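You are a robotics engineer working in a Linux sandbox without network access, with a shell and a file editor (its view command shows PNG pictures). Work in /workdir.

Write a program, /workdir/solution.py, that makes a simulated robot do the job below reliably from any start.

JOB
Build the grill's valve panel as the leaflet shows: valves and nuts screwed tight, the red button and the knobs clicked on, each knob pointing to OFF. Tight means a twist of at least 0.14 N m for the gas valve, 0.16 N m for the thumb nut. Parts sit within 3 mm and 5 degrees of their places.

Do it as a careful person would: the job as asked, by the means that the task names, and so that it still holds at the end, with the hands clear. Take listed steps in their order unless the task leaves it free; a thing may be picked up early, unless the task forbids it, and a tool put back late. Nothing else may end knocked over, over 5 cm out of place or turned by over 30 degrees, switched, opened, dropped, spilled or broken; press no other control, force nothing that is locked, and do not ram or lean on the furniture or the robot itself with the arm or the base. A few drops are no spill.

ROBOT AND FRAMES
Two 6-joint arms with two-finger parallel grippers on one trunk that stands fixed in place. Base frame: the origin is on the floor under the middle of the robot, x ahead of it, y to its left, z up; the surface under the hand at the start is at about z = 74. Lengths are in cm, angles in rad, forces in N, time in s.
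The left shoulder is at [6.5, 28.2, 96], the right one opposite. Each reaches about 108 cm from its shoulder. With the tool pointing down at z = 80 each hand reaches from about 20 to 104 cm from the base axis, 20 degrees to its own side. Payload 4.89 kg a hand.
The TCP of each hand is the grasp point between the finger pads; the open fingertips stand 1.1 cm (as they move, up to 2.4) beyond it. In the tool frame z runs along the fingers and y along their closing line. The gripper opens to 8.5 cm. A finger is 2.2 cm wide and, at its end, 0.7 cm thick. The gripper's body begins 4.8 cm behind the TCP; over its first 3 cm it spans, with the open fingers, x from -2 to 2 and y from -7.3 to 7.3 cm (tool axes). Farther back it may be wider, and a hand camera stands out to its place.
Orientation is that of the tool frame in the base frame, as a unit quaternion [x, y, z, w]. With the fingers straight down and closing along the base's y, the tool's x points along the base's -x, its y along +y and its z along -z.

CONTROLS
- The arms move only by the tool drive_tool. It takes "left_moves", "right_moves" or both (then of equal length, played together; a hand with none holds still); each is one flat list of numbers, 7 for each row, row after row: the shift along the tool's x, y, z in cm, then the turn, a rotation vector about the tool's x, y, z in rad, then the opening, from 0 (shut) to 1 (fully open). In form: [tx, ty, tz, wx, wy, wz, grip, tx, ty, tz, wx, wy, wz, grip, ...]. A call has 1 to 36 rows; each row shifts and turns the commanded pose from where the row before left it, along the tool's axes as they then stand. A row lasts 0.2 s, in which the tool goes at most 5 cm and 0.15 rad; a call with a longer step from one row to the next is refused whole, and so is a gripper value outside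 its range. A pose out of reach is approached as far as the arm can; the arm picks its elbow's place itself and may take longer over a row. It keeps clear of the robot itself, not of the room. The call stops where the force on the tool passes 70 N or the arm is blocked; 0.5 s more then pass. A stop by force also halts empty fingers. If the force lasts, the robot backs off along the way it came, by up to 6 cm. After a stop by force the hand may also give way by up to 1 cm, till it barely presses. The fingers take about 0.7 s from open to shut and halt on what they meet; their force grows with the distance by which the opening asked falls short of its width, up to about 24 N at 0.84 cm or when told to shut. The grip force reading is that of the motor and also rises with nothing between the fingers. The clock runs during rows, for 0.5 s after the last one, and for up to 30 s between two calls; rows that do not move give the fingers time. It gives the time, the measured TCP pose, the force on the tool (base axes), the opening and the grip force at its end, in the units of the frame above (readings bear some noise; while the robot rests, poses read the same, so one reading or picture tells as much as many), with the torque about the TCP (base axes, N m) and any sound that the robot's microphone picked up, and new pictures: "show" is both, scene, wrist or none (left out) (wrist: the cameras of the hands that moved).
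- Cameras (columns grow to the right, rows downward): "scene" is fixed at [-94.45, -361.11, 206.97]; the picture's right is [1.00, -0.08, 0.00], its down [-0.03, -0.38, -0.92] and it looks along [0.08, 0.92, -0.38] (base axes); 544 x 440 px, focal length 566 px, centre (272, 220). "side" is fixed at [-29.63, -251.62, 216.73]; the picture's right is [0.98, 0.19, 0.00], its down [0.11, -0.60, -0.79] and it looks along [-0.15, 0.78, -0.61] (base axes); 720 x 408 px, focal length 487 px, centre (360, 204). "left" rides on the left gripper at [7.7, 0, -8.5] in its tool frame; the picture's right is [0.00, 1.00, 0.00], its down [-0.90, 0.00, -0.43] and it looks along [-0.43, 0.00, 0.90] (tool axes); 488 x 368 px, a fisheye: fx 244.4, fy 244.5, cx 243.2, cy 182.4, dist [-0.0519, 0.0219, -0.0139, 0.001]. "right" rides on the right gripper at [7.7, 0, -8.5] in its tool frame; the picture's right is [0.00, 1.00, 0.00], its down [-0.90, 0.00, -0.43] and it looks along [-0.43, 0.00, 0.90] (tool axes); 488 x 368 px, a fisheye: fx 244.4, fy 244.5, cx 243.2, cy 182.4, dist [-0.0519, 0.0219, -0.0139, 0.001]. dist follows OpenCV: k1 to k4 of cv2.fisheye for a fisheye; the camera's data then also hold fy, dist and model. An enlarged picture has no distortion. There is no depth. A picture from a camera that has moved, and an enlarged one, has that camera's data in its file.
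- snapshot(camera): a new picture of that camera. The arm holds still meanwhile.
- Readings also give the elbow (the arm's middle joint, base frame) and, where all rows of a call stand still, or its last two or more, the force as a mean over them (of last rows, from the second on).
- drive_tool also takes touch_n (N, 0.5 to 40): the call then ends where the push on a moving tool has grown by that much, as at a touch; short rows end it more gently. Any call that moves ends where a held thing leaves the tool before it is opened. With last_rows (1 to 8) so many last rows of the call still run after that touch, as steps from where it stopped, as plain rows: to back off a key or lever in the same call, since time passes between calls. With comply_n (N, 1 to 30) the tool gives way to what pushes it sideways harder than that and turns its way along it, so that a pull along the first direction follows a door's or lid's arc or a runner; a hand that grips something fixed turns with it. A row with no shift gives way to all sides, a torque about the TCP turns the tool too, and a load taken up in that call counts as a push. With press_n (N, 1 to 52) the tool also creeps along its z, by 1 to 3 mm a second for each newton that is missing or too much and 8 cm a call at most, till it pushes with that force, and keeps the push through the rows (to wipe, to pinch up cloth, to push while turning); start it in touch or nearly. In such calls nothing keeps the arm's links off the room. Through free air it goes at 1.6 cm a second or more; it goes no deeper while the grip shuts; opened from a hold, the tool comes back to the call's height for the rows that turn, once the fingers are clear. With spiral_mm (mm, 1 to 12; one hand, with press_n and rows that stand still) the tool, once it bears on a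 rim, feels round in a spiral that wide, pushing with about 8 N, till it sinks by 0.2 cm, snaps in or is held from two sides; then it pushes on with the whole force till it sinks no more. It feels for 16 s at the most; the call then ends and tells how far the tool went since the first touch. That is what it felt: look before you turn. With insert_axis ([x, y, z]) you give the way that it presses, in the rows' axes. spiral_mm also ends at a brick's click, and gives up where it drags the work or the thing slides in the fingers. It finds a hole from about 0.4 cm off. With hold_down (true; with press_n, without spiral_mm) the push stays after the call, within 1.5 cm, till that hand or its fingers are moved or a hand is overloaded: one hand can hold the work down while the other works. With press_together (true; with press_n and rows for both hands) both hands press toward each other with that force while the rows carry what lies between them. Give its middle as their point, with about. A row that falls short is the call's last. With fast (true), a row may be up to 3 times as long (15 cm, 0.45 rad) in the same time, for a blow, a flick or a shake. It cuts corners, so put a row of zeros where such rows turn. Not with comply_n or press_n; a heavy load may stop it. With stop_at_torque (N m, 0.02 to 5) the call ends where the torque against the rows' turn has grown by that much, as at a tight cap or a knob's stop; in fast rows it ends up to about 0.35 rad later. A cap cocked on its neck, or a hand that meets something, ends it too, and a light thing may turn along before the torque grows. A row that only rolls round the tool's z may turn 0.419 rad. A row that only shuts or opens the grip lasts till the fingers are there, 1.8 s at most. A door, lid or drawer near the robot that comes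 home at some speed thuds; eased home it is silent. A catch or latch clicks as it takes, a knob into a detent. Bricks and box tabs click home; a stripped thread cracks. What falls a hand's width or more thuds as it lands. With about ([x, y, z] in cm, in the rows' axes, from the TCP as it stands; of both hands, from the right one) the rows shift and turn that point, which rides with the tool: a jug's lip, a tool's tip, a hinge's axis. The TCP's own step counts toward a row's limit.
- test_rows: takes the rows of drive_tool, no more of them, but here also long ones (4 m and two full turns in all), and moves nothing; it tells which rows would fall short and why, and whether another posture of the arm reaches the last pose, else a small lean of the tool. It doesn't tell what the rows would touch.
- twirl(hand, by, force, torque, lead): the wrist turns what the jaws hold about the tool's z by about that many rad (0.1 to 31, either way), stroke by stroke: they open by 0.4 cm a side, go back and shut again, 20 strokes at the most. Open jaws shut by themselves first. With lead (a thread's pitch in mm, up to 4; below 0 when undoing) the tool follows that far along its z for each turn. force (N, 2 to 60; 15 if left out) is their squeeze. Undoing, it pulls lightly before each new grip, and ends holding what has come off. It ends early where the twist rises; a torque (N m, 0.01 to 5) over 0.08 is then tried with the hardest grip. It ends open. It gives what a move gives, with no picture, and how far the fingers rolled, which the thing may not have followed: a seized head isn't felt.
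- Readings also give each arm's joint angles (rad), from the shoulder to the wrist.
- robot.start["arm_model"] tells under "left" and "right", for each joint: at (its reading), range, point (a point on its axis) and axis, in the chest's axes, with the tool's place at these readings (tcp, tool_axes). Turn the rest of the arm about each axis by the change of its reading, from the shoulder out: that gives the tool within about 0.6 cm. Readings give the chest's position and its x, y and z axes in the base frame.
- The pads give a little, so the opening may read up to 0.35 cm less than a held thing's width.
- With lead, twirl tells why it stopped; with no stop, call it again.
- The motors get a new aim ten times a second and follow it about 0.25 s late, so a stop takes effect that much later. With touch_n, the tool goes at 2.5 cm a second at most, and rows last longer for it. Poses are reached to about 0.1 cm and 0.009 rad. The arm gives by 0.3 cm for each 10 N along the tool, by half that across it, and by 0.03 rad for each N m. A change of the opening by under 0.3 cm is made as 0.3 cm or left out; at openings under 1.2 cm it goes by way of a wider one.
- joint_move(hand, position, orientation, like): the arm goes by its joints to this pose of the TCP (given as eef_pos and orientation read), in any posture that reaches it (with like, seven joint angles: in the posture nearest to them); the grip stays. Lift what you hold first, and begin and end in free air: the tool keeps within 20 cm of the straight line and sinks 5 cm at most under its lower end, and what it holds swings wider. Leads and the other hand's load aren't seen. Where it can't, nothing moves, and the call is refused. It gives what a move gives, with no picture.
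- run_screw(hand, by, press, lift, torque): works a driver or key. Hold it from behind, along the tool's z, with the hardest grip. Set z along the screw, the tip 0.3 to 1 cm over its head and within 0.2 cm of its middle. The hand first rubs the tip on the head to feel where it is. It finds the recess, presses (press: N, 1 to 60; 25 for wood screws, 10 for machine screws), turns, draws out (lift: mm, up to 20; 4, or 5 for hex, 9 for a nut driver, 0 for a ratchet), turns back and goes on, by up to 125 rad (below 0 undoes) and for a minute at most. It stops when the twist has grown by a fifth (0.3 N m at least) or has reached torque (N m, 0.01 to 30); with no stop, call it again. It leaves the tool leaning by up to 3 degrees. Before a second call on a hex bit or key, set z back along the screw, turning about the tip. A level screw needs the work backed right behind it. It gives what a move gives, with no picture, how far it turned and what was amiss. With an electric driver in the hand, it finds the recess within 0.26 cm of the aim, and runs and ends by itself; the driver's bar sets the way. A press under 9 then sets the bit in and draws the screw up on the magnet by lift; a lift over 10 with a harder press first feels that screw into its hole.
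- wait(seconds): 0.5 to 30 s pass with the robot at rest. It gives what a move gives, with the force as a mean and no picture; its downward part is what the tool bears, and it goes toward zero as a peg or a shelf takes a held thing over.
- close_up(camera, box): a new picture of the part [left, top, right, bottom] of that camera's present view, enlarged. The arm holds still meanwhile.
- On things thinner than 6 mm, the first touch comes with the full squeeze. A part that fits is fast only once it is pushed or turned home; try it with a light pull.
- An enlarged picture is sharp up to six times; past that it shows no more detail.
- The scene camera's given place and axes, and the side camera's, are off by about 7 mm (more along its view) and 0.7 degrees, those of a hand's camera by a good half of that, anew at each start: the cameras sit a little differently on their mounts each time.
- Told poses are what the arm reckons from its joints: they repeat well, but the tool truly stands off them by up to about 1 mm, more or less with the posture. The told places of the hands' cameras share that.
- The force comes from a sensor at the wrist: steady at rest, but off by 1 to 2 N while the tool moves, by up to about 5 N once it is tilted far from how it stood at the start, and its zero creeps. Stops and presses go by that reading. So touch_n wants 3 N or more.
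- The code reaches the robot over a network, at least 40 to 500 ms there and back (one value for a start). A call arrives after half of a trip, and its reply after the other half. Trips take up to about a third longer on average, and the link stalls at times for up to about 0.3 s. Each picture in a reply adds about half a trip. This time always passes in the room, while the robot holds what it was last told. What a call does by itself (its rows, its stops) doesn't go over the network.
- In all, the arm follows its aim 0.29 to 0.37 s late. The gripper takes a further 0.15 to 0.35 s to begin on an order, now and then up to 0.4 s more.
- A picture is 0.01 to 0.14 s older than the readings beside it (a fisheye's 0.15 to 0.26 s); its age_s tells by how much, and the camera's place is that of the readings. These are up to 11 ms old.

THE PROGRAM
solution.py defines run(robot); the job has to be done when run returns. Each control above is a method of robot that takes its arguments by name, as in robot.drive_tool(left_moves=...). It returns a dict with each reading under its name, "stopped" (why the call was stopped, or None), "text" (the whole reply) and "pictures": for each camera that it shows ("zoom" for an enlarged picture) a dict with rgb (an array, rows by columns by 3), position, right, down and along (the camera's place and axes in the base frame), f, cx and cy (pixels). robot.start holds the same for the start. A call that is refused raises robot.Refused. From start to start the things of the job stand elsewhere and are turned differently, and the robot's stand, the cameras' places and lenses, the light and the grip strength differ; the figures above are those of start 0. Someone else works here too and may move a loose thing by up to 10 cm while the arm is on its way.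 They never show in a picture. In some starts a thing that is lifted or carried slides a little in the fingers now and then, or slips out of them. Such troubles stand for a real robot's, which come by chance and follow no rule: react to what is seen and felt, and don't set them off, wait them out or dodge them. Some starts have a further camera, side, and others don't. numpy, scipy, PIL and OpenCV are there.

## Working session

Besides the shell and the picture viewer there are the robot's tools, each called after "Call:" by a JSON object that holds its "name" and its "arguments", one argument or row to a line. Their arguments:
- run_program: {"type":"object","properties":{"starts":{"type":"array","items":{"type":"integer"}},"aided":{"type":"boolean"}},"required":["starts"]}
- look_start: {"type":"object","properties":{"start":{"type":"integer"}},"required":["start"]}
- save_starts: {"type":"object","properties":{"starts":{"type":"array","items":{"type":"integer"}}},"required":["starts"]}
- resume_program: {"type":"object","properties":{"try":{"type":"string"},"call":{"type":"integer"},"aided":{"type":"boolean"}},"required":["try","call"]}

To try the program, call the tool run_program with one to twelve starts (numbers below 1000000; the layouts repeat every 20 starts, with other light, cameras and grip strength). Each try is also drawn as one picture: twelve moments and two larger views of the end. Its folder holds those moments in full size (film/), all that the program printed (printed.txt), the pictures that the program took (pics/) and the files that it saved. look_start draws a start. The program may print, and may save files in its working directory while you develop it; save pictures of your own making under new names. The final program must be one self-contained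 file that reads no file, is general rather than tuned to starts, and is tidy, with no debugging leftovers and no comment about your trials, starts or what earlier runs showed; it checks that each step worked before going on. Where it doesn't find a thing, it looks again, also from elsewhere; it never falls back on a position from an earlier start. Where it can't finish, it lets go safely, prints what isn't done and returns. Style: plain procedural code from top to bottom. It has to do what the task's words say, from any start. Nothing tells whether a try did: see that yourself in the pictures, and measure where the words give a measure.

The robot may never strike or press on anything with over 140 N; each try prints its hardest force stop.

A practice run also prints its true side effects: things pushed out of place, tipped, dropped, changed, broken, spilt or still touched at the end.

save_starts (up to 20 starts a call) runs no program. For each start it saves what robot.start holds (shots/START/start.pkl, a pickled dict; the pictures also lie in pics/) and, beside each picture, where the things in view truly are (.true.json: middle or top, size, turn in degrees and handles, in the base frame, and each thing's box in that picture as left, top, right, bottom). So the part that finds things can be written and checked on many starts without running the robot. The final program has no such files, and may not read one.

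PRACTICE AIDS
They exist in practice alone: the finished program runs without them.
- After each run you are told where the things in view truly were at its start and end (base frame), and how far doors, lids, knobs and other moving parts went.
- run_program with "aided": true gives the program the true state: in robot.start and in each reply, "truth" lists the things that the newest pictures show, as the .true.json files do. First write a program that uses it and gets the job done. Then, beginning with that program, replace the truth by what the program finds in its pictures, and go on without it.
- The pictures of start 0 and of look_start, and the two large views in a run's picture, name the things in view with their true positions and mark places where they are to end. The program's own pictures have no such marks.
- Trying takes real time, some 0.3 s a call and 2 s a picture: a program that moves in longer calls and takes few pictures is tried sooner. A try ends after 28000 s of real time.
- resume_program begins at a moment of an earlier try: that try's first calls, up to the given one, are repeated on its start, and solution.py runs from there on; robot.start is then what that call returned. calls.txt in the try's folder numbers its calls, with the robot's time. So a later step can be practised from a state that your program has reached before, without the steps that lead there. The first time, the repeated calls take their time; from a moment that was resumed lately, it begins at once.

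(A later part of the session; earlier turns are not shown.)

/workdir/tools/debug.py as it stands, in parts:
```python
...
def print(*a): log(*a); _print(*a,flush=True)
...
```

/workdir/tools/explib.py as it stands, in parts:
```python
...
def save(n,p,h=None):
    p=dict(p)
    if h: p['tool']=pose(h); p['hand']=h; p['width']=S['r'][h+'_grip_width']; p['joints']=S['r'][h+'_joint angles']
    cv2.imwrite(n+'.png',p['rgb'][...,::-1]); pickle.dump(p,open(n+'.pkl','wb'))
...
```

Call:
{"name": "run_program", "arguments": {
  "starts": [210,211,212,213,214,215,216,217,218,219],
  "aided": false
}}

```text
start 210: the program ran to its end; ended at 1574 s after 442 calls; force stops 0; side effects: none; picture: runs/038_start210/film.png
truly, at the start (base frame, cm): gas manifold middle [41.8, -2.4, 78.7], turned -86.0 degrees; sealing washer middle [34.4, 22.3, 76.2], turned -102.0 degrees; sealing washer middle [40.1, 21.0, 76.2], turned -102.0 degrees; sealing washer middle [45.8, 19.8, 76.2], turned -102.0 degrees; fascia plate middle [29.7, -8.0, 74.8], turned -84.0 degrees; gas valve middle [60.0, 24.6, 75.3], turned -36.0 degrees; gas valve middle [26.9, 11.9, 75.3], turned -91.0 degrees; gas valve middle [25.5, 20.1, 75.3], turned -18.0 degrees; thumb nut middle [46.0, -37.4, 74.7], turned -72.0 degrees; thumb nut middle [64.1, -39.1, 74.7], turned 149.0 degrees; control knob middle [53.8, -22.6, 75.2], turned -96.0 degrees; control knob middle [58.5, -34.4, 75.2], turned -14.0 degrees; control knob middle [26.8, -27.7, 75.2], turned -30.0 degrees; spark button middle [34.1, -37.4, 74.9], turned 178.0 degrees; leaflet middle [69.2, -3.0, 87.3], turned -88.0 degrees; peg board middle [40.1, 21.0, 75.3], turned -102.0 degrees
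truly, at the end (base frame, cm): gas manifold middle [41.7, -2.2, 78.7], turned -87.0 degrees; fascia plate middle [41.7, -2.3, 81.2], turned -88.0 degrees; gas valve middle [41.3, 6.5, 81.4], turned 5.0 degrees; gas valve middle [41.8, -6.2, 81.4], turned 6.0 degrees; gas valve middle [41.6, 0.2, 81.4], turned -85.0 degrees; thumb nut middle [41.0, 11.3, 82.8], turned -128.0 degrees; thumb nut middle [42.3, -15.8, 82.8], turned 168.0 degrees; control knob middle [41.8, -6.2, 83.6], turned -87.0 degrees; control knob middle [41.3, 6.5, 83.6], turned -87.0 degrees; control knob middle [41.6, 0.2, 83.6], turned -87.0 degrees; spark button middle [42.1, -11.6, 83.3], turned 118.0 degrees; wire trivet middle [50.0, 54.3, 75.5], turned -90.0 degrees; blueberry dish middle [31.0, 54.8, 76.6], turned -90.0 degrees; leaflet middle [71.3, 83.5, 87.3], turned -90.0 degrees; dough round middle [33.0, 77.9, 75.8], turned 25.0 degrees; dough round middle [33.0, 85.5, 75.8], turned 2.0 degrees
Trying again: the fingers met something on their way to the plate.
The panel is built.

start 211: the program ran to its end; ended at 1449 s after 414 calls; force stops 0; side effects: none; picture: runs/038_start211/film.png
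truly, at the start (base frame, cm): gas manifold middle [61.3, 5.0, 78.7], turned -99.0 degrees; sealing washer middle [59.5, 27.5, 76.2], turned -85.0 degrees; sealing washer middle [65.3, 28.0, 76.2], turned -85.0 degrees; sealing washer middle [71.1, 28.6, 76.2], turned -85.0 degrees; fascia plate middle [49.1, 6.1, 74.8], turned -90.0 degrees; gas valve middle [48.0, 29.2, 75.3], turned -136.0 degrees; gas valve middle [49.0, 37.7, 75.3], turned 72.0 degrees; gas valve middle [42.6, 16.1, 75.3], turned 29.0 degrees; thumb nut middle [78.4, -11.8, 74.7], turned -8.0 degrees; thumb nut middle [73.1, -21.1, 74.7], turned 70.0 degrees; control knob middle [69.9, -13.8, 75.2], turned -95.0 degrees; control knob middle [41.7, -1.0, 75.2], turned -170.0 degrees; control knob middle [63.9, -25.7, 75.2], turned -33.0 degrees; spark button middle [52.4, -16.1, 74.9], turned 140.0 degrees; peg board middle [65.3, 28.0, 75.3], turned -85.0 degrees; leaflet middle [87.1, 15.0, 87.3], turned -95.0 degrees
truly, at the end (base frame, cm): gas manifold middle [61.2, 4.9, 78.7], turned -100.0 degrees; fascia plate middle [61.3, 4.9, 81.2], turned -100.0 degrees; gas valve middle [61.6, 7.2, 81.4], turned 81.0 degrees; gas valve middle [62.7, 13.5, 81.4], turned 52.0 degrees; gas valve middle [60.5, 0.9, 81.4], turned 51.0 degrees; thumb nut middle [58.8, -8.5, 82.8], turned -43.0 degrees; control knob middle [62.7, 13.5, 83.6], turned -100.0 degrees; control knob middle [60.5, 0.9, 83.6], turned -100.0 degrees; control knob middle [61.6, 7.2, 83.6], turned -99.0 degrees; spark button middle [59.6, -4.4, 83.3], turned -169.0 degrees; blueberry dish middle [51.0, 64.8, 76.6], turned -90.0 degrees; wire trivet middle [70.0, 64.3, 75.5], turned -90.0 degrees; dough round middle [53.0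, 87.9, 75.8], turned 25.0 degrees; dough round middle [45.6, 87.9, 75.8], turned -44.0 degrees
Trying again: the nut is not where it should be.
The panel is built.

start 212: the program ran to its end; ended at 1580 s after 421 calls; force stops 0; side effects: none; picture: runs/038_start212/film.png
truly, at the start (base frame, cm): gas manifold middle [63.0, 10.0, 78.7], turned -90.0 degrees; sealing washer middle [46.3, 28.7, 76.2], turned -90.0 degrees; sealing washer middle [52.1, 28.8, 76.2], turned -90.0 degrees; sealing washer middle [57.9, 28.8, 76.2], turned -90.0 degrees; fascia plate middle [46.3, 8.3, 74.8], turned -86.0 degrees; gas valve middle [57.8, 42.2, 75.3], turned -179.0 degrees; gas valve middle [67.4, 41.0, 75.3], turned 89.0 degrees; gas valve middle [49.3, 36.5, 75.3], turned -145.0 degrees; thumb nut middle [50.0, -10.5, 74.7], turned -89.0 degrees; thumb nut middle [60.8, -7.8, 74.7], turned 105.0 degrees; control knob middle [73.2, -12.8, 75.2], turned 68.0 degrees; control knob middle [72.7, 5.2, 75.2], turned -52.0 degrees; control knob middle [75.9, -20.6, 75.2], turned 145.0 degrees; spark button middle [53.3, 6.2, 74.9], turned 83.0 degrees; peg board middle [52.1, 28.8, 75.3], turned -90.0 degrees; leaflet middle [86.8, 18.3, 87.3], turned -91.0 degrees
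truly, at the end (base frame, cm): gas manifold middle [62.7, 10.1, 78.7], turned -92.0 degrees; fascia plate middle [62.7, 10.2, 81.2], turned -92.0 degrees; gas valve middle [62.5, 6.1, 81.4], turned 60.0 degrees; gas valve middle [62.8, 12.5, 81.4], turned 96.0 degrees; thumb nut middle [63.2, 23.7, 82.8], turned -113.0 degrees; thumb nut middle [62.2, -3.5, 82.8], turned 68.0 degrees; control knob middle [62.8, 12.5, 83.6], turned -91.0 degrees; control knob middle [62.5, 6.1, 83.6], turned -91.0 degrees; control knob middle [63.0, 18.9, 83.6], turned -92.0 degrees; spark button middle [62.3, 0.7, 83.3], turned 138.0 degrees; blueberry dish middle [51.0, 69.8, 76.6], turned -90.0 degrees; wire trivet middle [70.0, 69.3, 75.5], turned -90.0 degrees; peg board middle [52.1, 28.8, 75.3], turned -90.0 degrees
Trying again: the fingers did not get the nut.
The panel is built.

start 213: the program ran to its end; ended at 1353 s after 375 calls; force stops 0; side effects: none; picture: runs/038_start213/film.png
truly, at the start (base frame, cm): gas manifold middle [58.1, -1.8, 78.7], turned -90.0 degrees; sealing washer middle [54.0, 21.4, 76.2], turned -80.0 degrees; sealing washer middle [59.7, 22.4, 76.2], turned -80.0 degrees; sealing washer middle [65.4, 23.5, 76.2], turned -80.0 degrees; fascia plate middle [41.1, 3.1, 74.8], turned -94.0 degrees; gas valve middle [50.1, 35.6, 75.3], turned -59.0 degrees; gas valve middle [60.0, 31.1, 75.3], turned -109.0 degrees; gas valve middle [41.8, 33.2, 75.3], turned -91.0 degrees; thumb nut middle [39.7, -18.1, 74.7], turned -8.0 degrees; thumb nut middle [50.8, -29.8, 74.7], turned -1.0 degrees; control knob middle [68.7, -6.6, 75.2], turned 116.0 degrees; control knob middle [42.2, -28.8, 75.2], turned -163.0 degrees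; control knob middle [46.1, -18.2, 75.2], turned 59.0 degrees; spark button middle [52.6, -25.0, 74.9], turned 28.0 degrees; peg board middle [59.7, 22.4, 75.3], turned -80.0 degrees; leaflet middle [84.6, 2.0, 87.3], turned -88.0 degrees
truly, at the end (base frame, cm): gas manifold middle [57.9, -1.7, 78.7], turned -92.0 degrees; sealing washer middle [58.2, 7.1, 78.8], turned -21.0 degrees; sealing washer middle [57.9, 0.7, 78.8], turned -80.0 degrees; sealing washer middle [57.7, -5.6, 78.8], turned -51.0 degrees; fascia plate middle [57.9, -1.6, 81.2], turned -92.0 degrees; gas valve middle [57.7, -5.7, 81.4], turned -60.0 degrees; gas valve middle [58.0, 0.7, 81.4], turned 31.0 degrees; gas valve middle [58.2, 7.1, 81.4], turned -122.0 degrees; thumb nut middle [58.4, 11.9, 82.8], turned -42.0 degrees; thumb nut middle [57.4, -15.3, 82.8], turned -31.0 degrees; control knob middle [58.0, 0.7, 83.6], turned -92.0 degrees; control knob middle [58.2, 7.1, 83.6], turned -92.0 degrees; control knob middle [57.7, -5.7, 83.6], turned -92.0 degrees; spark button middle [57.5, -11.1, 83.3], turned -4.0 degrees; blueberry dish middle [46.0, 59.8, 76.6], turned -90.0 degrees; wire trivet middle [65.0, 59.3, 75.5], turned -90.0 degrees
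The panel is built.

start 214: the program ran to its end; ended at 1512 s after 410 calls; force stops 0; side effects: none; picture: runs/038_start214/film.png
truly, at the start (base frame, cm): gas manifold middle [57.7, -10.8, 78.7], turned -84.0 degrees; sealing washer middle [42.7, 11.0, 76.2], turned -90.0 degrees; sealing washer middle [48.5, 11.0, 76.2], turned -90.0 degrees; sealing washer middle [54.3, 11.1, 76.2], turned -90.0 degrees; fascia plate middle [41.0, -8.7, 74.8], turned -95.0 degrees; gas valve middle [61.2, 18.5, 75.3], turned -104.0 degrees; gas valve middle [59.7, 32.8, 75.3], turned -90.0 degrees; gas valve middle [41.1, 21.0, 75.3], turned 46.0 degrees; thumb nut middle [49.4, -36.6, 74.7], turned -146.0 degrees; thumb nut middle [65.9, -33.5, 74.7], turned 76.0 degrees; control knob middle [45.0, -41.5, 75.2], turned -179.0 degrees; control knob middle [59.4, -39.2, 75.2], turned 55.0 degrees; control knob middle [37.2, -28.6, 75.2], turned 24.0 degrees; spark button middle [53.1, -41.8, 74.9], turned -68.0 degrees; peg board middle [48.5, 11.0, 75.3], turned -90.0 degrees; leaflet middle [80.6, -6.0, 87.3], turned -92.0 degrees
truly, at the end (base frame, cm): gas manifold middle [57.4, -10.9, 78.7], turned -90.0 degrees; sealing washer middle [57.4, -14.8, 78.8], turned -118.0 degrees; sealing washer middle [57.4, -8.5, 78.8], turned -90.0 degrees; fascia plate middle [57.5, -10.9, 81.2], turned -90.0 degrees; gas valve middle [57.4, -8.5, 81.4], turned -86.0 degrees; gas valve middle [57.4, -2.1, 81.4], turned -116.0 degrees; gas valve middle [57.4, -14.9, 81.4], turned 64.0 degrees; thumb nut middle [57.4, -24.5, 82.8], turned -173.0 degrees; thumb nut middle [57.4, 2.7, 82.8], turned 46.0 degrees; control knob middle [57.4, -14.9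, 83.6], turned -90.0 degrees; control knob middle [57.4, -2.1, 83.6], turned -90.0 degrees; control knob middle [57.4, -8.5, 83.6], turned -89.0 degrees; spark button middle [57.4, -20.3, 83.3], turned -127.0 degrees
Trying again: the valve is not where it should be.
The panel is built.

start 215: the program ran to its end; ended at 1522 s after 410 calls; force stops 0; side effects: none; picture: runs/038_start215/film.png
truly, at the start (base frame, cm): gas manifold middle [48.0, -10.0, 78.7], turned -90.0 degrees; sealing washer middle [43.8, 12.7, 76.2], turned -97.0 degrees; sealing washer middle [49.5, 12.1, 76.2], turned -97.0 degrees; sealing washer middle [55.3, 11.4, 76.2], turned -97.0 degrees; fascia plate middle [32.7, -19.0, 74.8], turned 96.0 degrees; gas valve middle [32.1, 2.5, 75.3], turned 31.0 degrees; gas valve middle [57.6, 27.9, 75.3], turned -109.0 degrees; gas valve middle [34.3, 13.9, 75.3], turned 86.0 degrees; thumb nut middle [56.8, -28.7, 74.7], turned -72.0 degrees; thumb nut middle [32.3, -39.8, 74.7], turned 88.0 degrees; control knob middle [51.1, -32.4, 75.2], turned 160.0 degrees; control knob middle [42.9, -42.1, 75.2], turned -25.0 degrees; control knob middle [60.9, -39.3, 75.2], turned -95.0 degrees; spark button middle [40.8, -32.5, 74.9], turned -119.0 degrees; peg board middle [49.5, 12.1, 75.3], turned -97.0 degrees; leaflet middle [73.9, -9.5, 87.3], turned -91.0 degrees
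truly, at the end (base frame, cm): gas manifold middle [47.6, -10.0, 78.7], turned -94.0 degrees; sealing washer middle [47.3, -14.0, 78.8], turned -42.0 degrees; sealing washer middle [48.2, -1.2, 78.8], turned -42.0 degrees; sealing washer middle [47.8, -7.6, 78.8], turned -103.0 degrees; fascia plate middle [47.6, -9.9, 81.2], turned -94.0 degrees; gas valve middle [47.8, -7.6, 81.4], turned 87.0 degrees; gas valve middle [47.3, -14.0, 81.4], turned -64.0 degrees; gas valve middle [48.3, -1.2, 81.4], turned -1.0 degrees; thumb nut middle [46.6, -23.5, 82.8], turned -111.0 degrees; thumb nut middle [48.7, 3.6, 82.8], turned 64.0 degrees; control knob middle [47.3, -14.0, 83.6], turned -94.0 degrees; control knob middle [47.8, -7.6, 83.6], turned -94.0 degrees; control knob middle [48.3, -1.2, 83.6], turned -94.0 degrees; spark button middle [46.9, -19.4, 83.3], turned -63.0 degrees; wire trivet middle [55.0, 49.3, 75.5], turned -90.0 degrees; blueberry dish middle [36.0, 49.8, 76.6], turned -90.0 degrees
The panel is built.

start 216: the program ran to its end; ended at 1341 s after 381 calls; force stops 0; side effects: none; picture: runs/038_start216/film.png
truly, at the start (base frame, cm): gas manifold middle [60.6, -10.2, 78.7], turned -89.0 degrees; sealing washer middle [59.5, 12.8, 76.2], turned -82.0 degrees; sealing washer middle [65.2, 13.6, 76.2], turned -82.0 degrees; sealing washer middle [71.0, 14.5, 76.2], turned -82.0 degrees; fascia plate middle [49.6, -9.7, 74.8], turned -93.0 degrees; gas valve middle [46.0, 14.5, 75.3], turned -10.0 degrees; gas valve middle [70.5, 2.8, 75.3], turned -52.0 degrees; gas valve middle [60.2, 26.2, 75.3], turned -5.0 degrees; thumb nut middle [42.0, -6.7, 74.7], turned 164.0 degrees; thumb nut middle [63.2, -41.8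, 74.7], turned -152.0 degrees; control knob middle [68.2, -31.1, 75.2], turned -12.0 degrees; control knob middle [57.9, -36.1, 75.2], turned 145.0 degrees; control knob middle [52.2, -44.3, 75.2], turned 102.0 degrees; spark button middle [53.5, -28.6, 74.9], turned -126.0 degrees; peg board middle [65.2, 13.6, 75.3], turned -82.0 degrees; leaflet middle [88.5, -4.8, 87.3], turned -99.0 degrees
truly, at the end (base frame, cm): gas manifold middle [60.5, -10.2, 78.7], turned -89.0 degrees; sealing washer middle [60.3, -1.4, 78.8], turned -139.0 degrees; fascia plate middle [60.5, -10.2, 81.2], turned -89.0 degrees; gas valve middle [60.5, -14.2, 81.4], turned 3.0 degrees; gas valve middle [60.5, -7.8, 81.4], turned 93.0 degrees; gas valve middle [60.4, -1.4, 81.4], turned -57.0 degrees; thumb nut middle [60.4, 3.4, 82.8], turned 140.0 degrees; thumb nut middle [60.6, -23.8, 82.8], turned 168.0 degrees; control knob middle [60.4, -1.4, 83.6], turned -89.0 degrees; control knob middle [60.5, -7.8, 83.6], turned -89.0 degrees; control knob middle [60.5, -14.2, 83.6], turned -90.0 degrees; spark button middle [60.6, -19.6, 83.3], turned 173.0 degrees; blueberry dish middle [51.0, 49.8, 76.6], turned -90.0 degrees; dough round middle [53.0, 72.9, 75.8], turned 25.0 degrees; dough round middle [45.6, 72.9, 75.8], turned -44.0 degrees; wire trivet middle [70.0, 49.3, 75.5], turned -90.0 degrees
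The panel is built.

start 217: the program ran to its end; ended at 1370 s after 384 calls; force stops 0; side effects: none; picture: runs/038_start217/film.png
truly, at the start (base frame, cm): gas manifold middle [54.5, 2.2, 78.7], turned 87.0 degrees; sealing washer middle [45.8, 22.5, 76.2], turned -93.0 degrees; sealing washer middle [51.6, 22.2, 76.2], turned -93.0 degrees; sealing washer middle [57.4, 21.9, 76.2], turned -93.0 degrees; fascia plate middle [41.2, 0.3, 74.8], turned -98.0 degrees; gas valve middle [47.8, 32.0, 75.3], turned -154.0 degrees; gas valve middle [34.2, 20.1, 75.3], turned -143.0 degrees; gas valve middle [58.8, 29.8, 75.3], turned 51.0 degrees; thumb nut middle [44.1, -20.9, 74.7], turned 112.0 degrees; thumb nut middle [33.9, -28.8, 74.7], turned 2.0 degrees; control knob middle [55.1, -19.1, 75.2], turned 129.0 degrees; control knob middle [45.0, -27.6, 75.2], turned 34.0 degrees; control knob middle [65.8, -28.1, 75.2], turned -151.0 degrees; spark button middle [64.7, -22.7, 74.9], turned 173.0 degrees; peg board middle [51.6, 22.2, 75.3], turned -93.0 degrees; leaflet middle [76.6, 4.6, 87.3], turned -85.0 degrees
truly, at the end (base frame, cm): gas manifold middle [54.6, 2.1, 78.7], turned 85.0 degrees; sealing washer middle [54.9, 6.1, 78.8], turned -69.0 degrees; sealing washer middle [54.4, -0.3, 78.8], turned -98.0 degrees; sealing washer middle [53.9, -6.7, 78.8], turned -38.0 degrees; fascia plate middle [54.6, 2.0, 81.2], turned 85.0 degrees; gas valve middle [54.9, 6.1, 81.4], turned -66.0 degrees; gas valve middle [54.4, -0.3, 81.4], turned 28.0 degrees; gas valve middle [53.8, -6.7, 81.4], turned 55.0 degrees; thumb nut middle [53.4, -11.4, 82.8], turned 71.0 degrees; thumb nut middle [55.8, 15.7, 82.8], turned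 -31.0 degrees; control knob middle [54.9, 6.1, 83.6], turned 86.0 degrees; control knob middle [54.4, -0.3, 83.6], turned 86.0 degrees; control knob middle [53.8, -6.7, 83.6], turned 84.0 degrees; spark button middle [55.4, 11.5, 83.3], turned -131.0 degrees; wire trivet middle [60.0, 59.3, 75.5], turned -90.0 degrees; blueberry dish middle [41.0, 59.8, 76.6], turned -90.0 degrees
The panel is built.

start 218: the program ran to its end; ended at 1453 s after 385 calls; force stops 0; side effects: none; picture: runs/038_start218/film.png
truly, at the start (base frame, cm): gas manifold middle [53.1, -8.7, 78.7], turned -92.0 degrees; sealing washer middle [34.3, 11.5, 76.2], turned -95.0 degrees; sealing washer middle [40.1, 11.0, 76.2], turned -95.0 degrees; sealing washer middle [45.9, 10.5, 76.2], turned -95.0 degrees; fascia plate middle [40.2, -11.0, 74.8], turned -82.0 degrees; gas valve middle [45.5, 32.5, 75.3], turned 3.0 degrees; gas valve middle [64.8, 24.9, 75.3], turned -140.0 degrees; gas valve middle [49.2, 18.3, 75.3], turned 84.0 degrees; thumb nut middle [41.4, -30.0, 74.7], turned -162.0 degrees; thumb nut middle [62.0, -13.1, 74.7], turned 132.0 degrees; control knob middle [58.8, -34.6, 75.2], turned -139.0 degrees; control knob middle [46.4, -41.5, 75.2], turned -77.0 degrees; control knob middle [38.3, -36.4, 75.2], turned 57.0 degrees; spark button middle [51.7, -46.1, 74.9], turned -150.0 degrees; peg board middle [40.1, 11.0, 75.3], turned -95.0 degrees; leaflet middle [78.7, -2.0, 87.3], turned -99.0 degrees
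truly, at the end (base frame, cm): gas manifold middle [52.8, -8.6, 78.7], turned -97.0 degrees; sealing washer middle [52.3, -12.6, 78.8], turned -72.0 degrees; sealing washer middle [53.0, -6.2, 78.8], turned -159.0 degrees; sealing washer middle [53.9, 0.1, 78.8], turned -45.0 degrees; fascia plate middle [52.7, -8.7, 81.2], turned -98.0 degrees; gas valve middle [53.9, 0.1, 81.4], turned -2.0 degrees; gas valve middle [53.1, -6.2, 81.4], turned -95.0 degrees; gas valve middle [52.3, -12.6, 81.4], turned 116.0 degrees; thumb nut middle [54.5, 4.9, 82.8], turned 161.0 degrees; thumb nut middle [51.0, -22.1, 82.8], turned 67.0 degrees; control knob middle [53.9, 0.1, 83.6], turned -98.0 degrees; control knob middle [52.3, -12.6, 83.6], turned -98.0 degrees; control knob middle [53.1, -6.2, 83.6], turned -97.0 degrees; spark button middle [51.6, -17.9, 83.3], turned -9.0 degrees; wire trivet middle [60.0, 49.3, 75.5], turned -90.0 degrees; blueberry dish middle [41.0, 49.8, 76.6], turned -90.0 degrees
The panel is built.

start 219: the program ran to its end; ended at 1502 s after 400 calls; force stops 0; side effects: none; picture: runs/038_start219/film.png
truly, at the start (base frame, cm): gas manifold middle [58.7, -9.7, 78.7], turned -83.0 degrees; sealing washer middle [50.1, 10.8, 76.2], turned -74.0 degrees; sealing washer middle [55.7, 12.4, 76.2], turned -74.0 degrees; sealing washer middle [61.3, 13.9, 76.2], turned -74.0 degrees; fascia plate middle [44.3, -11.7, 74.8], turned -93.0 degrees; gas valve middle [40.1, 12.6, 75.3], turned 69.0 degrees; gas valve middle [36.7, 2.3, 75.3], turned -113.0 degrees; gas valve middle [51.5, 22.8, 75.3], turned -88.0 degrees; thumb nut middle [43.0, -37.8, 74.7], turned -26.0 degrees; thumb nut middle [72.3, -33.9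, 74.7], turned 148.0 degrees; control knob middle [38.7, -32.2, 75.2], turned 64.0 degrees; control knob middle [48.8, -39.9, 75.2], turned 150.0 degrees; control knob middle [66.5, -32.1, 75.2], turned 98.0 degrees; spark button middle [68.6, -15.7, 74.9], turned 61.0 degrees; peg board middle [55.7, 12.4, 75.3], turned -74.0 degrees; leaflet middle [81.8, -6.3, 87.3], turned -92.0 degrees
truly, at the end (base frame, cm): gas manifold middle [58.4, -9.6, 78.7], turned -86.0 degrees; sealing washer middle [58.7, -13.6, 78.8], turned -97.0 degrees; sealing washer middle [58.2, -7.3, 78.8], turned -68.0 degrees; sealing washer middle [57.7, -0.8, 78.8], turned -128.0 degrees; fascia plate middle [58.4, -9.5, 81.2], turned -86.0 degrees; gas valve middle [58.2, -7.2, 81.4], turned 37.0 degrees; gas valve middle [57.8, -0.9, 81.4], turned -143.0 degrees; gas valve middle [58.7, -13.6, 81.4], turned 8.0 degrees; thumb nut middle [57.4, 3.9, 82.8], turned -47.0 degrees; thumb nut middle [59.4, -23.2, 82.8], turned 134.0 degrees; control knob middle [58.2, -7.2, 83.6], turned -86.0 degrees; control knob middle [57.8, -0.9, 83.6], turned -86.0 degrees; control knob middle [58.7, -13.6, 83.6], turned -86.0 degrees; spark button middle [59.1, -19.0, 83.3], turned -21.0 degrees; blueberry dish middle [46.0, 49.8, 76.6], turned -90.0 degrees; wire trivet middle [65.0, 49.3, 75.5], turned -90.0 degrees
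The panel is built.
```

```bash
cd /workdir && cat > /tmp/sheet.py <<'E'
import sys,glob,re
from PIL import Image,ImageDraw
def sheet(items,out,cols,size=320):
    rows=(len(items)+cols-1)//cols
    S=Image.new('RGB',(cols*size,rows*size))
    for k,(f,lab) in enumerate(items):
        im=Image.open(f).convert('RGB'); im.thumbnail((size,size))
        ImageDraw.Draw(im).text((3,3),lab,fill=(255,255,0))
        S.paste(im,((k%cols)*size,(k//cols)*size))
    S.save(out)
def pics(s):
    d=glob.glob('/workdir/runs/03[78]_start%d'%s)[0]
    return sorted(glob.glob(d+'/pics/*.png'))
if __name__=='__main__':
    it=[]
    for s in range(210,220):
        for f in pics(s)[-2:]: it.append((f,'%d %s'%(s,f.split('/')[-1])))
    sheet(it,'/tmp/endB.png',4,380)
    it=[]
    for s in range(200,210):
        for f in pics(s)[-2:]: it.append((f,'%d %s'%(s,f.split('/')[-1])))
    sheet(it,'/tmp/endA.png',4,380)
E
python /tmp/sheet.py; ls runs/038_start211/pics | grep png | tr '\n' ' '
```

```text
000_left.png 000_right.png 000_scene.png 000_side.png 004_left.png 006_left.png 009_left.png 011_left.png 015_right.png 018_right.png 020_right.png 023_right.png 026_zoom.png 027_zoom.png 029_zoom.png 030_zoom.png 033_zoom.png 034_zoom.png 036_zoom.png 037_zoom.png 041_zoom.png 042_zoom.png 045_zoom.png 046_zoom.png 048_zoom.png 049_zoom.png 052_zoom.png 053_zoom.png 056_zoom.png 064_zoom.png 071_zoom.png 072_zoom.png 073_zoom.png 076_zoom.png 083_zoom.png 091_zoom.png 092_zoom.png 093_zoom.png 096_zoom.png 103_zoom.png 111_zoom.png 112_zoom.png 113_zoom.png 115_zoom.png 122_zoom.png 129_zoom.png 137_zoom.png 150_zoom.png 151_zoom.png 152_zoom.png 154_zoom.png 164_zoom.png 171_zoom.png 177_zoom.png 189_zoom.png 190_zoom.png 191_zoom.png 193_zoom.png 199_zoom.png 206_zoom.png 212_zoom.png 219_zoom.png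 227_zoom.png 239_zoom.png 240_zoom.png 241_zoom.png 243_zoom.png 244_zoom.png 250_zoom.png 251_zoom.png 252_zoom.png 263_zoom.png 264_zoom.png 265_zoom.png 266_zoom.png 269_zoom.png 275_zoom.png 290_zoom.png 291_zoom.png 292_zoom.png 295_zoom.png 300_left.png 302_left.png 304_left.png 306_left.png 309_right.png 311_right.png 313_right.png 315_right.png 318_zoom.png 320_zoom.png 322_zoom.png 324_zoom.png 330_zoom.png 342_zoom.png 343_zoom.png 344_zoom.png 346_zoom.png 352_zoom.png 357_zoom.png 362_zoom.png 372_zoom.png 373_zoom.png 374_zoom.png 376_zoom.png 382_zoom.png 388_zoom.png 393_zoom.png 404_zoom.png 405_zoom.png 406_zoom.png 409_zoom.png 416_zoom.png 420_zoom.png 425_zoom.png 436_zoom.png 437_zoom.png 438_zoom.png 441_zoom.png 447_zoom.png 456_zoom.png 457_zoom.png 458_zoom.png 
```

View /tmp/endB.png

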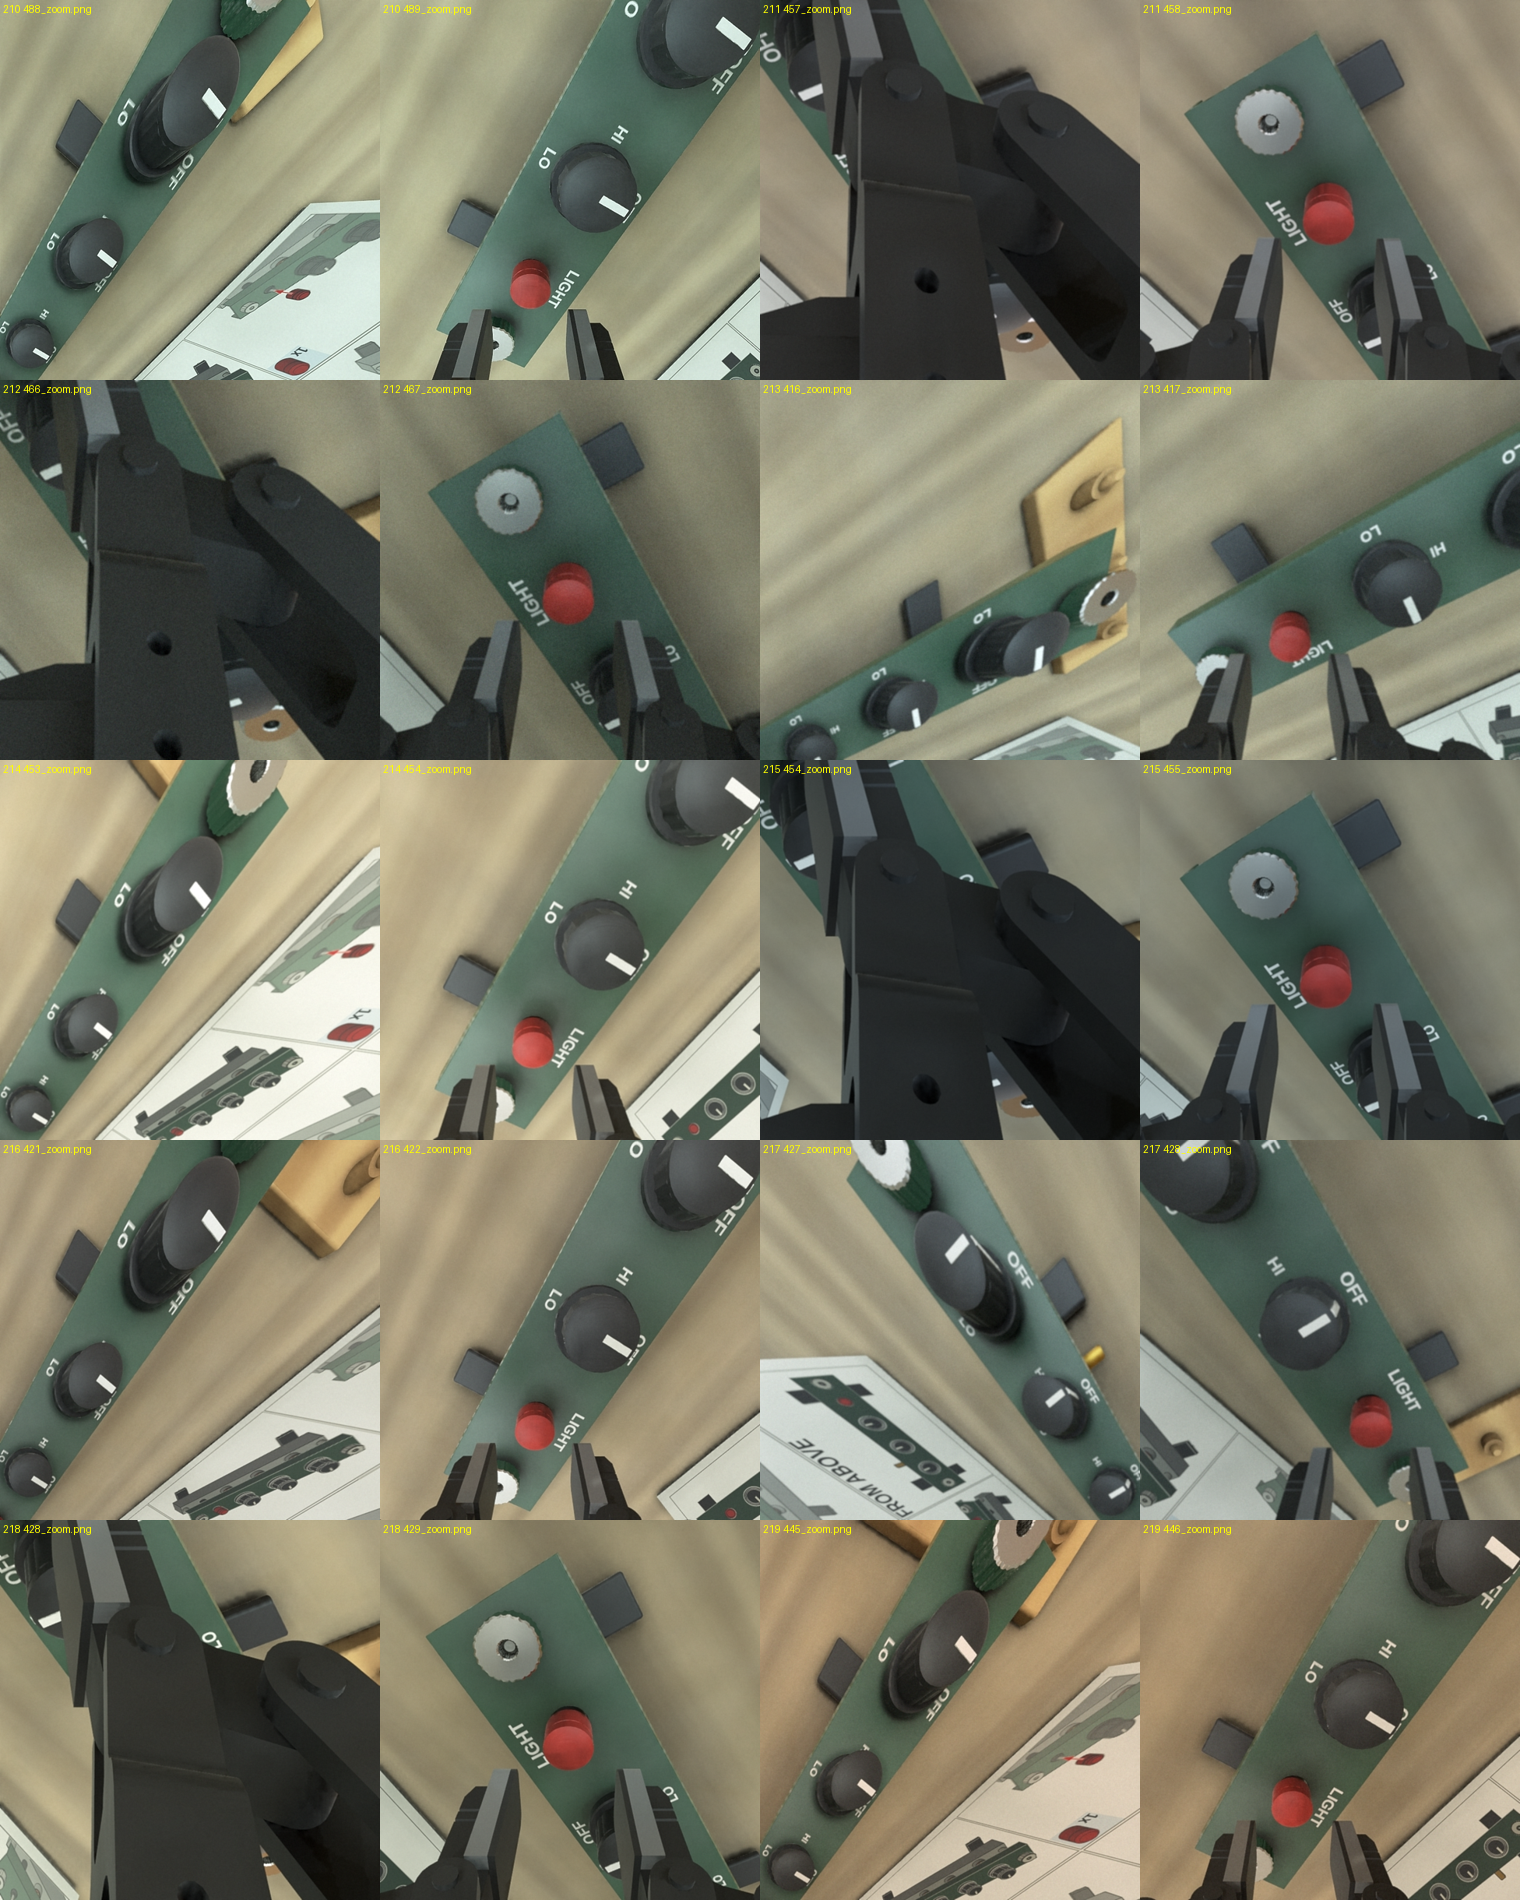

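```bash
cd /workdir && cat > /tmp/s2.py <<'E'
import sys; sys.path.insert(0,'/tmp')
from sheet import *
def num(f): return int(f.split('/')[-1][:3])
def triples(s):
    z=[f for f in pics(s) if 'zoom' in f]; n=[num(f) for f in z]
    out=[];k=0
    while k<len(z)-2:
        if n[k+1]==n[k]+1 and n[k+2]==n[k]+2: out.append(z[k:k+3]);k+=3
        else:k+=1
    return out
for name,ss in (('A',(203,204,210)),('B',(211,212,216))):
    it=[]
    for s in ss:
        t=triples(s); print(s,[num(x[0]) for x in t])
        it+=[(x[0],'%d %d'%(s,num(x[0]))) for x in t]
        it+=[(t[-1][2],'')]*(15-len(t))
    sheet(it,'/tmp/chk%s.png'%name,8,220) if False else sheet(it,'/tmp/chk%s.png'%name,5,200)
E
python /tmp/s2.py
```

```text
203 [75, 98, 120, 160, 196, 246, 257, 268, 343, 381, 411, 441, 474, 497]
204 [80, 101, 126, 167, 217, 252, 309, 319, 349, 376, 408, 440, 470, 490]
210 [78, 98, 119, 158, 207, 245, 305, 314, 339, 362, 396, 430, 463, 487]
211 [71, 91, 111, 150, 189, 239, 250, 263, 290, 342, 372, 404, 436, 456]
212 [73, 96, 121, 172, 211, 248, 259, 269, 294, 351, 383, 415, 446, 465]
216 [70, 94, 114, 152, 187, 227, 238, 248, 276, 305, 338, 372, 403, 420]
```

View /tmp/chkA.png

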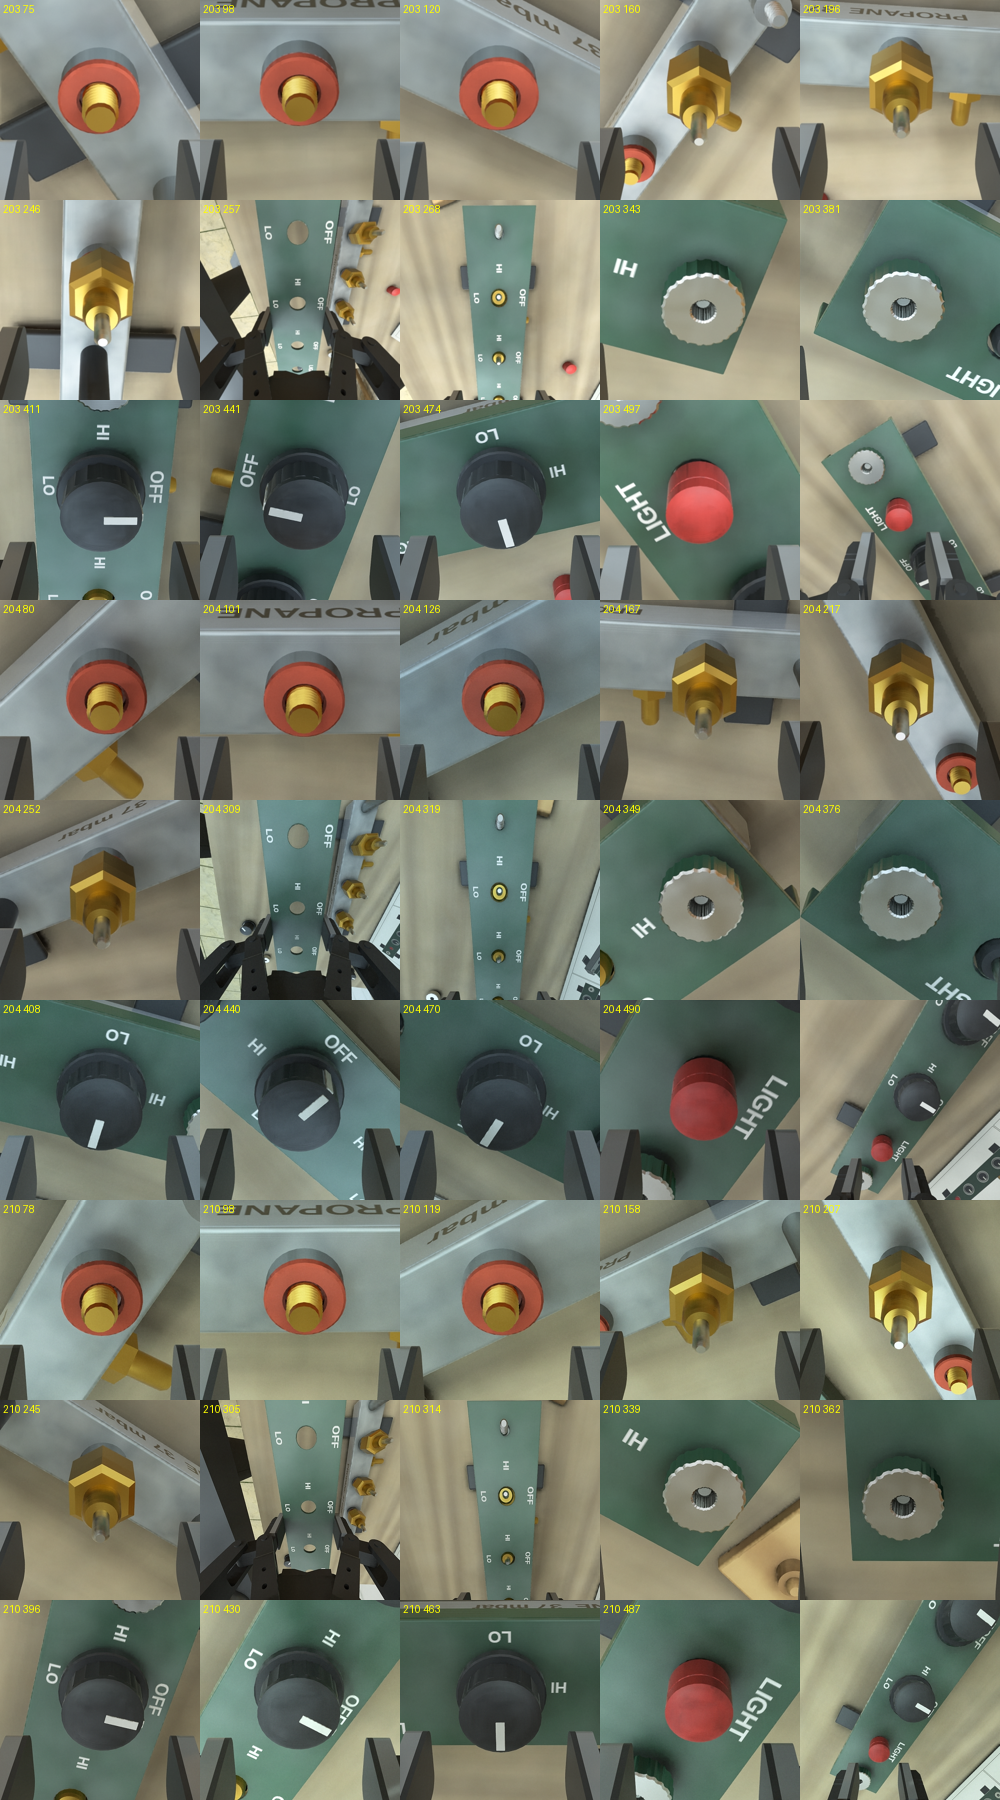

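View /tmp/chkB.png

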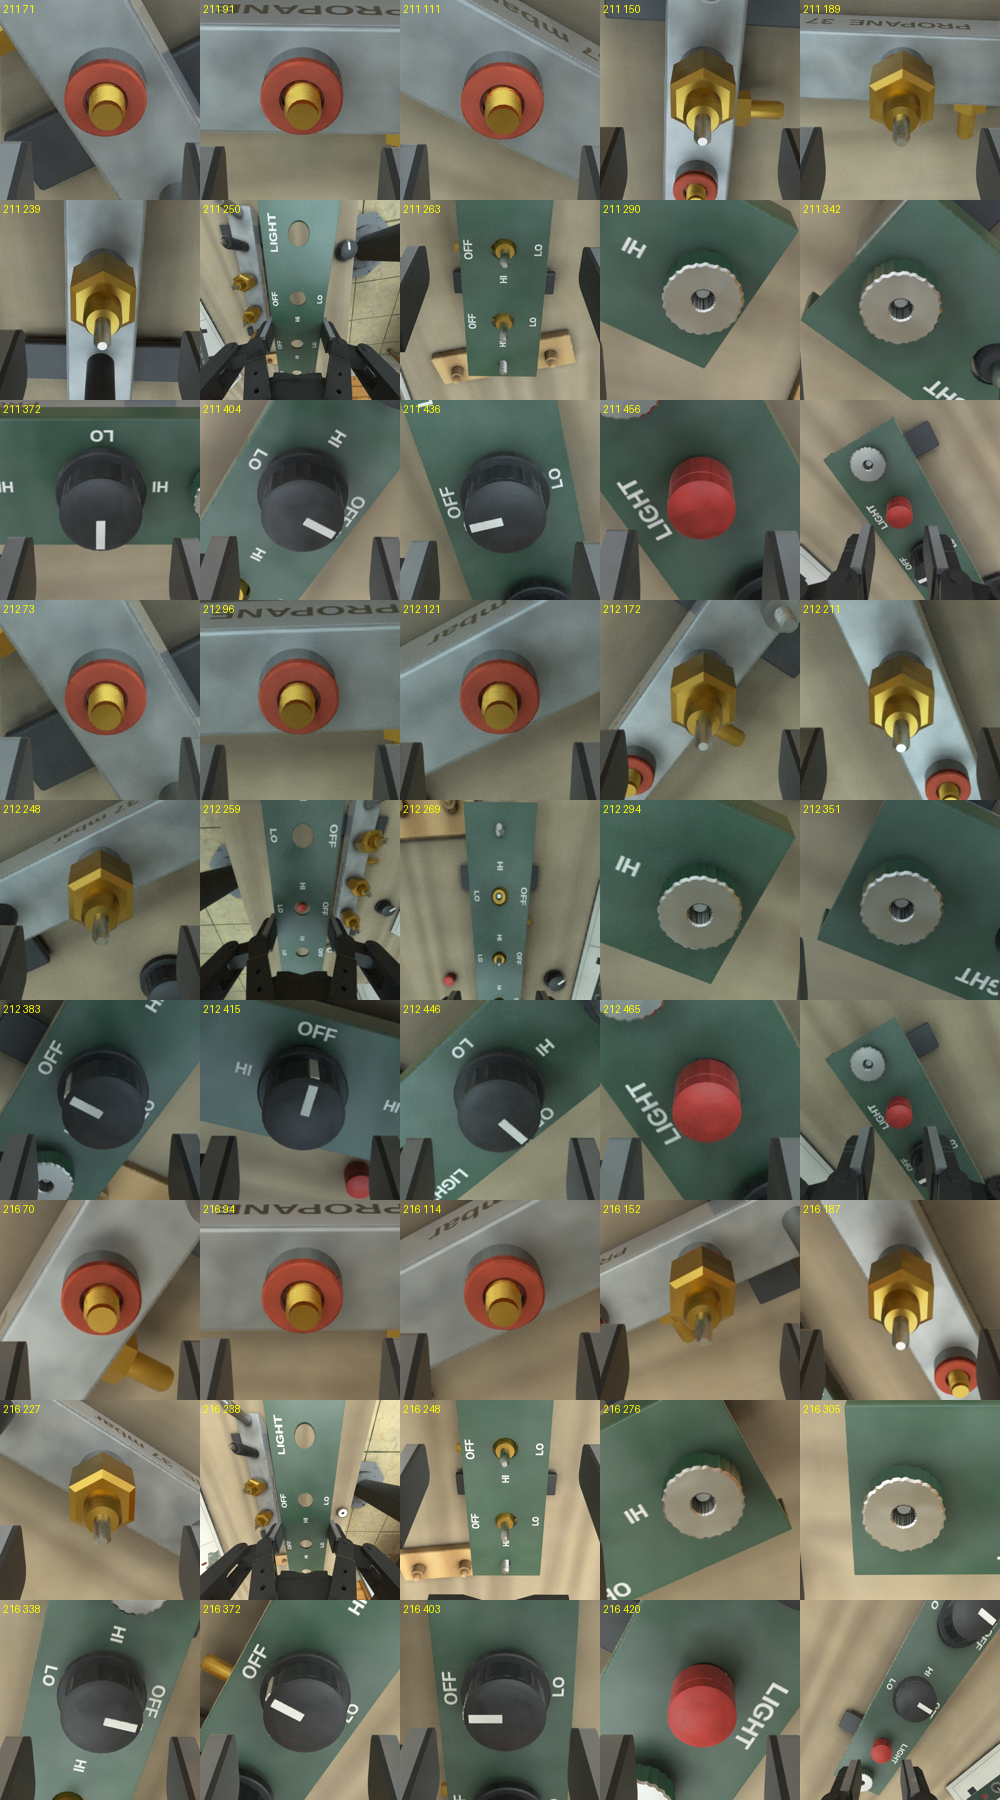

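```bash
cd /workdir && cat > /tmp/s3.py <<'E'
import sys; sys.path.insert(0,'/tmp')
from sheet import *
def num(f): return int(f.split('/')[-1][:3])
it=[]
for s in (201,203,204,205,209,210,211,212,214):
    p=[f for f in pics(s) if num(f)>0]
    idx=[k for k,f in enumerate(p) if 'zoom' not in f]
    starts=idx[8::8]
    for k in starts:
        row=p[k-4:k]+p[k+8:k+11]
        it+=[(f,'%d %s'%(s,f.split('/')[-1][:-4])) for f in row]
sheet(it[:35],'/tmp/incA.png',7,260); sheet(it[35:],'/tmp/incB.png',7,260)
E
python /tmp/s3.py
```

```text
(no output)
```

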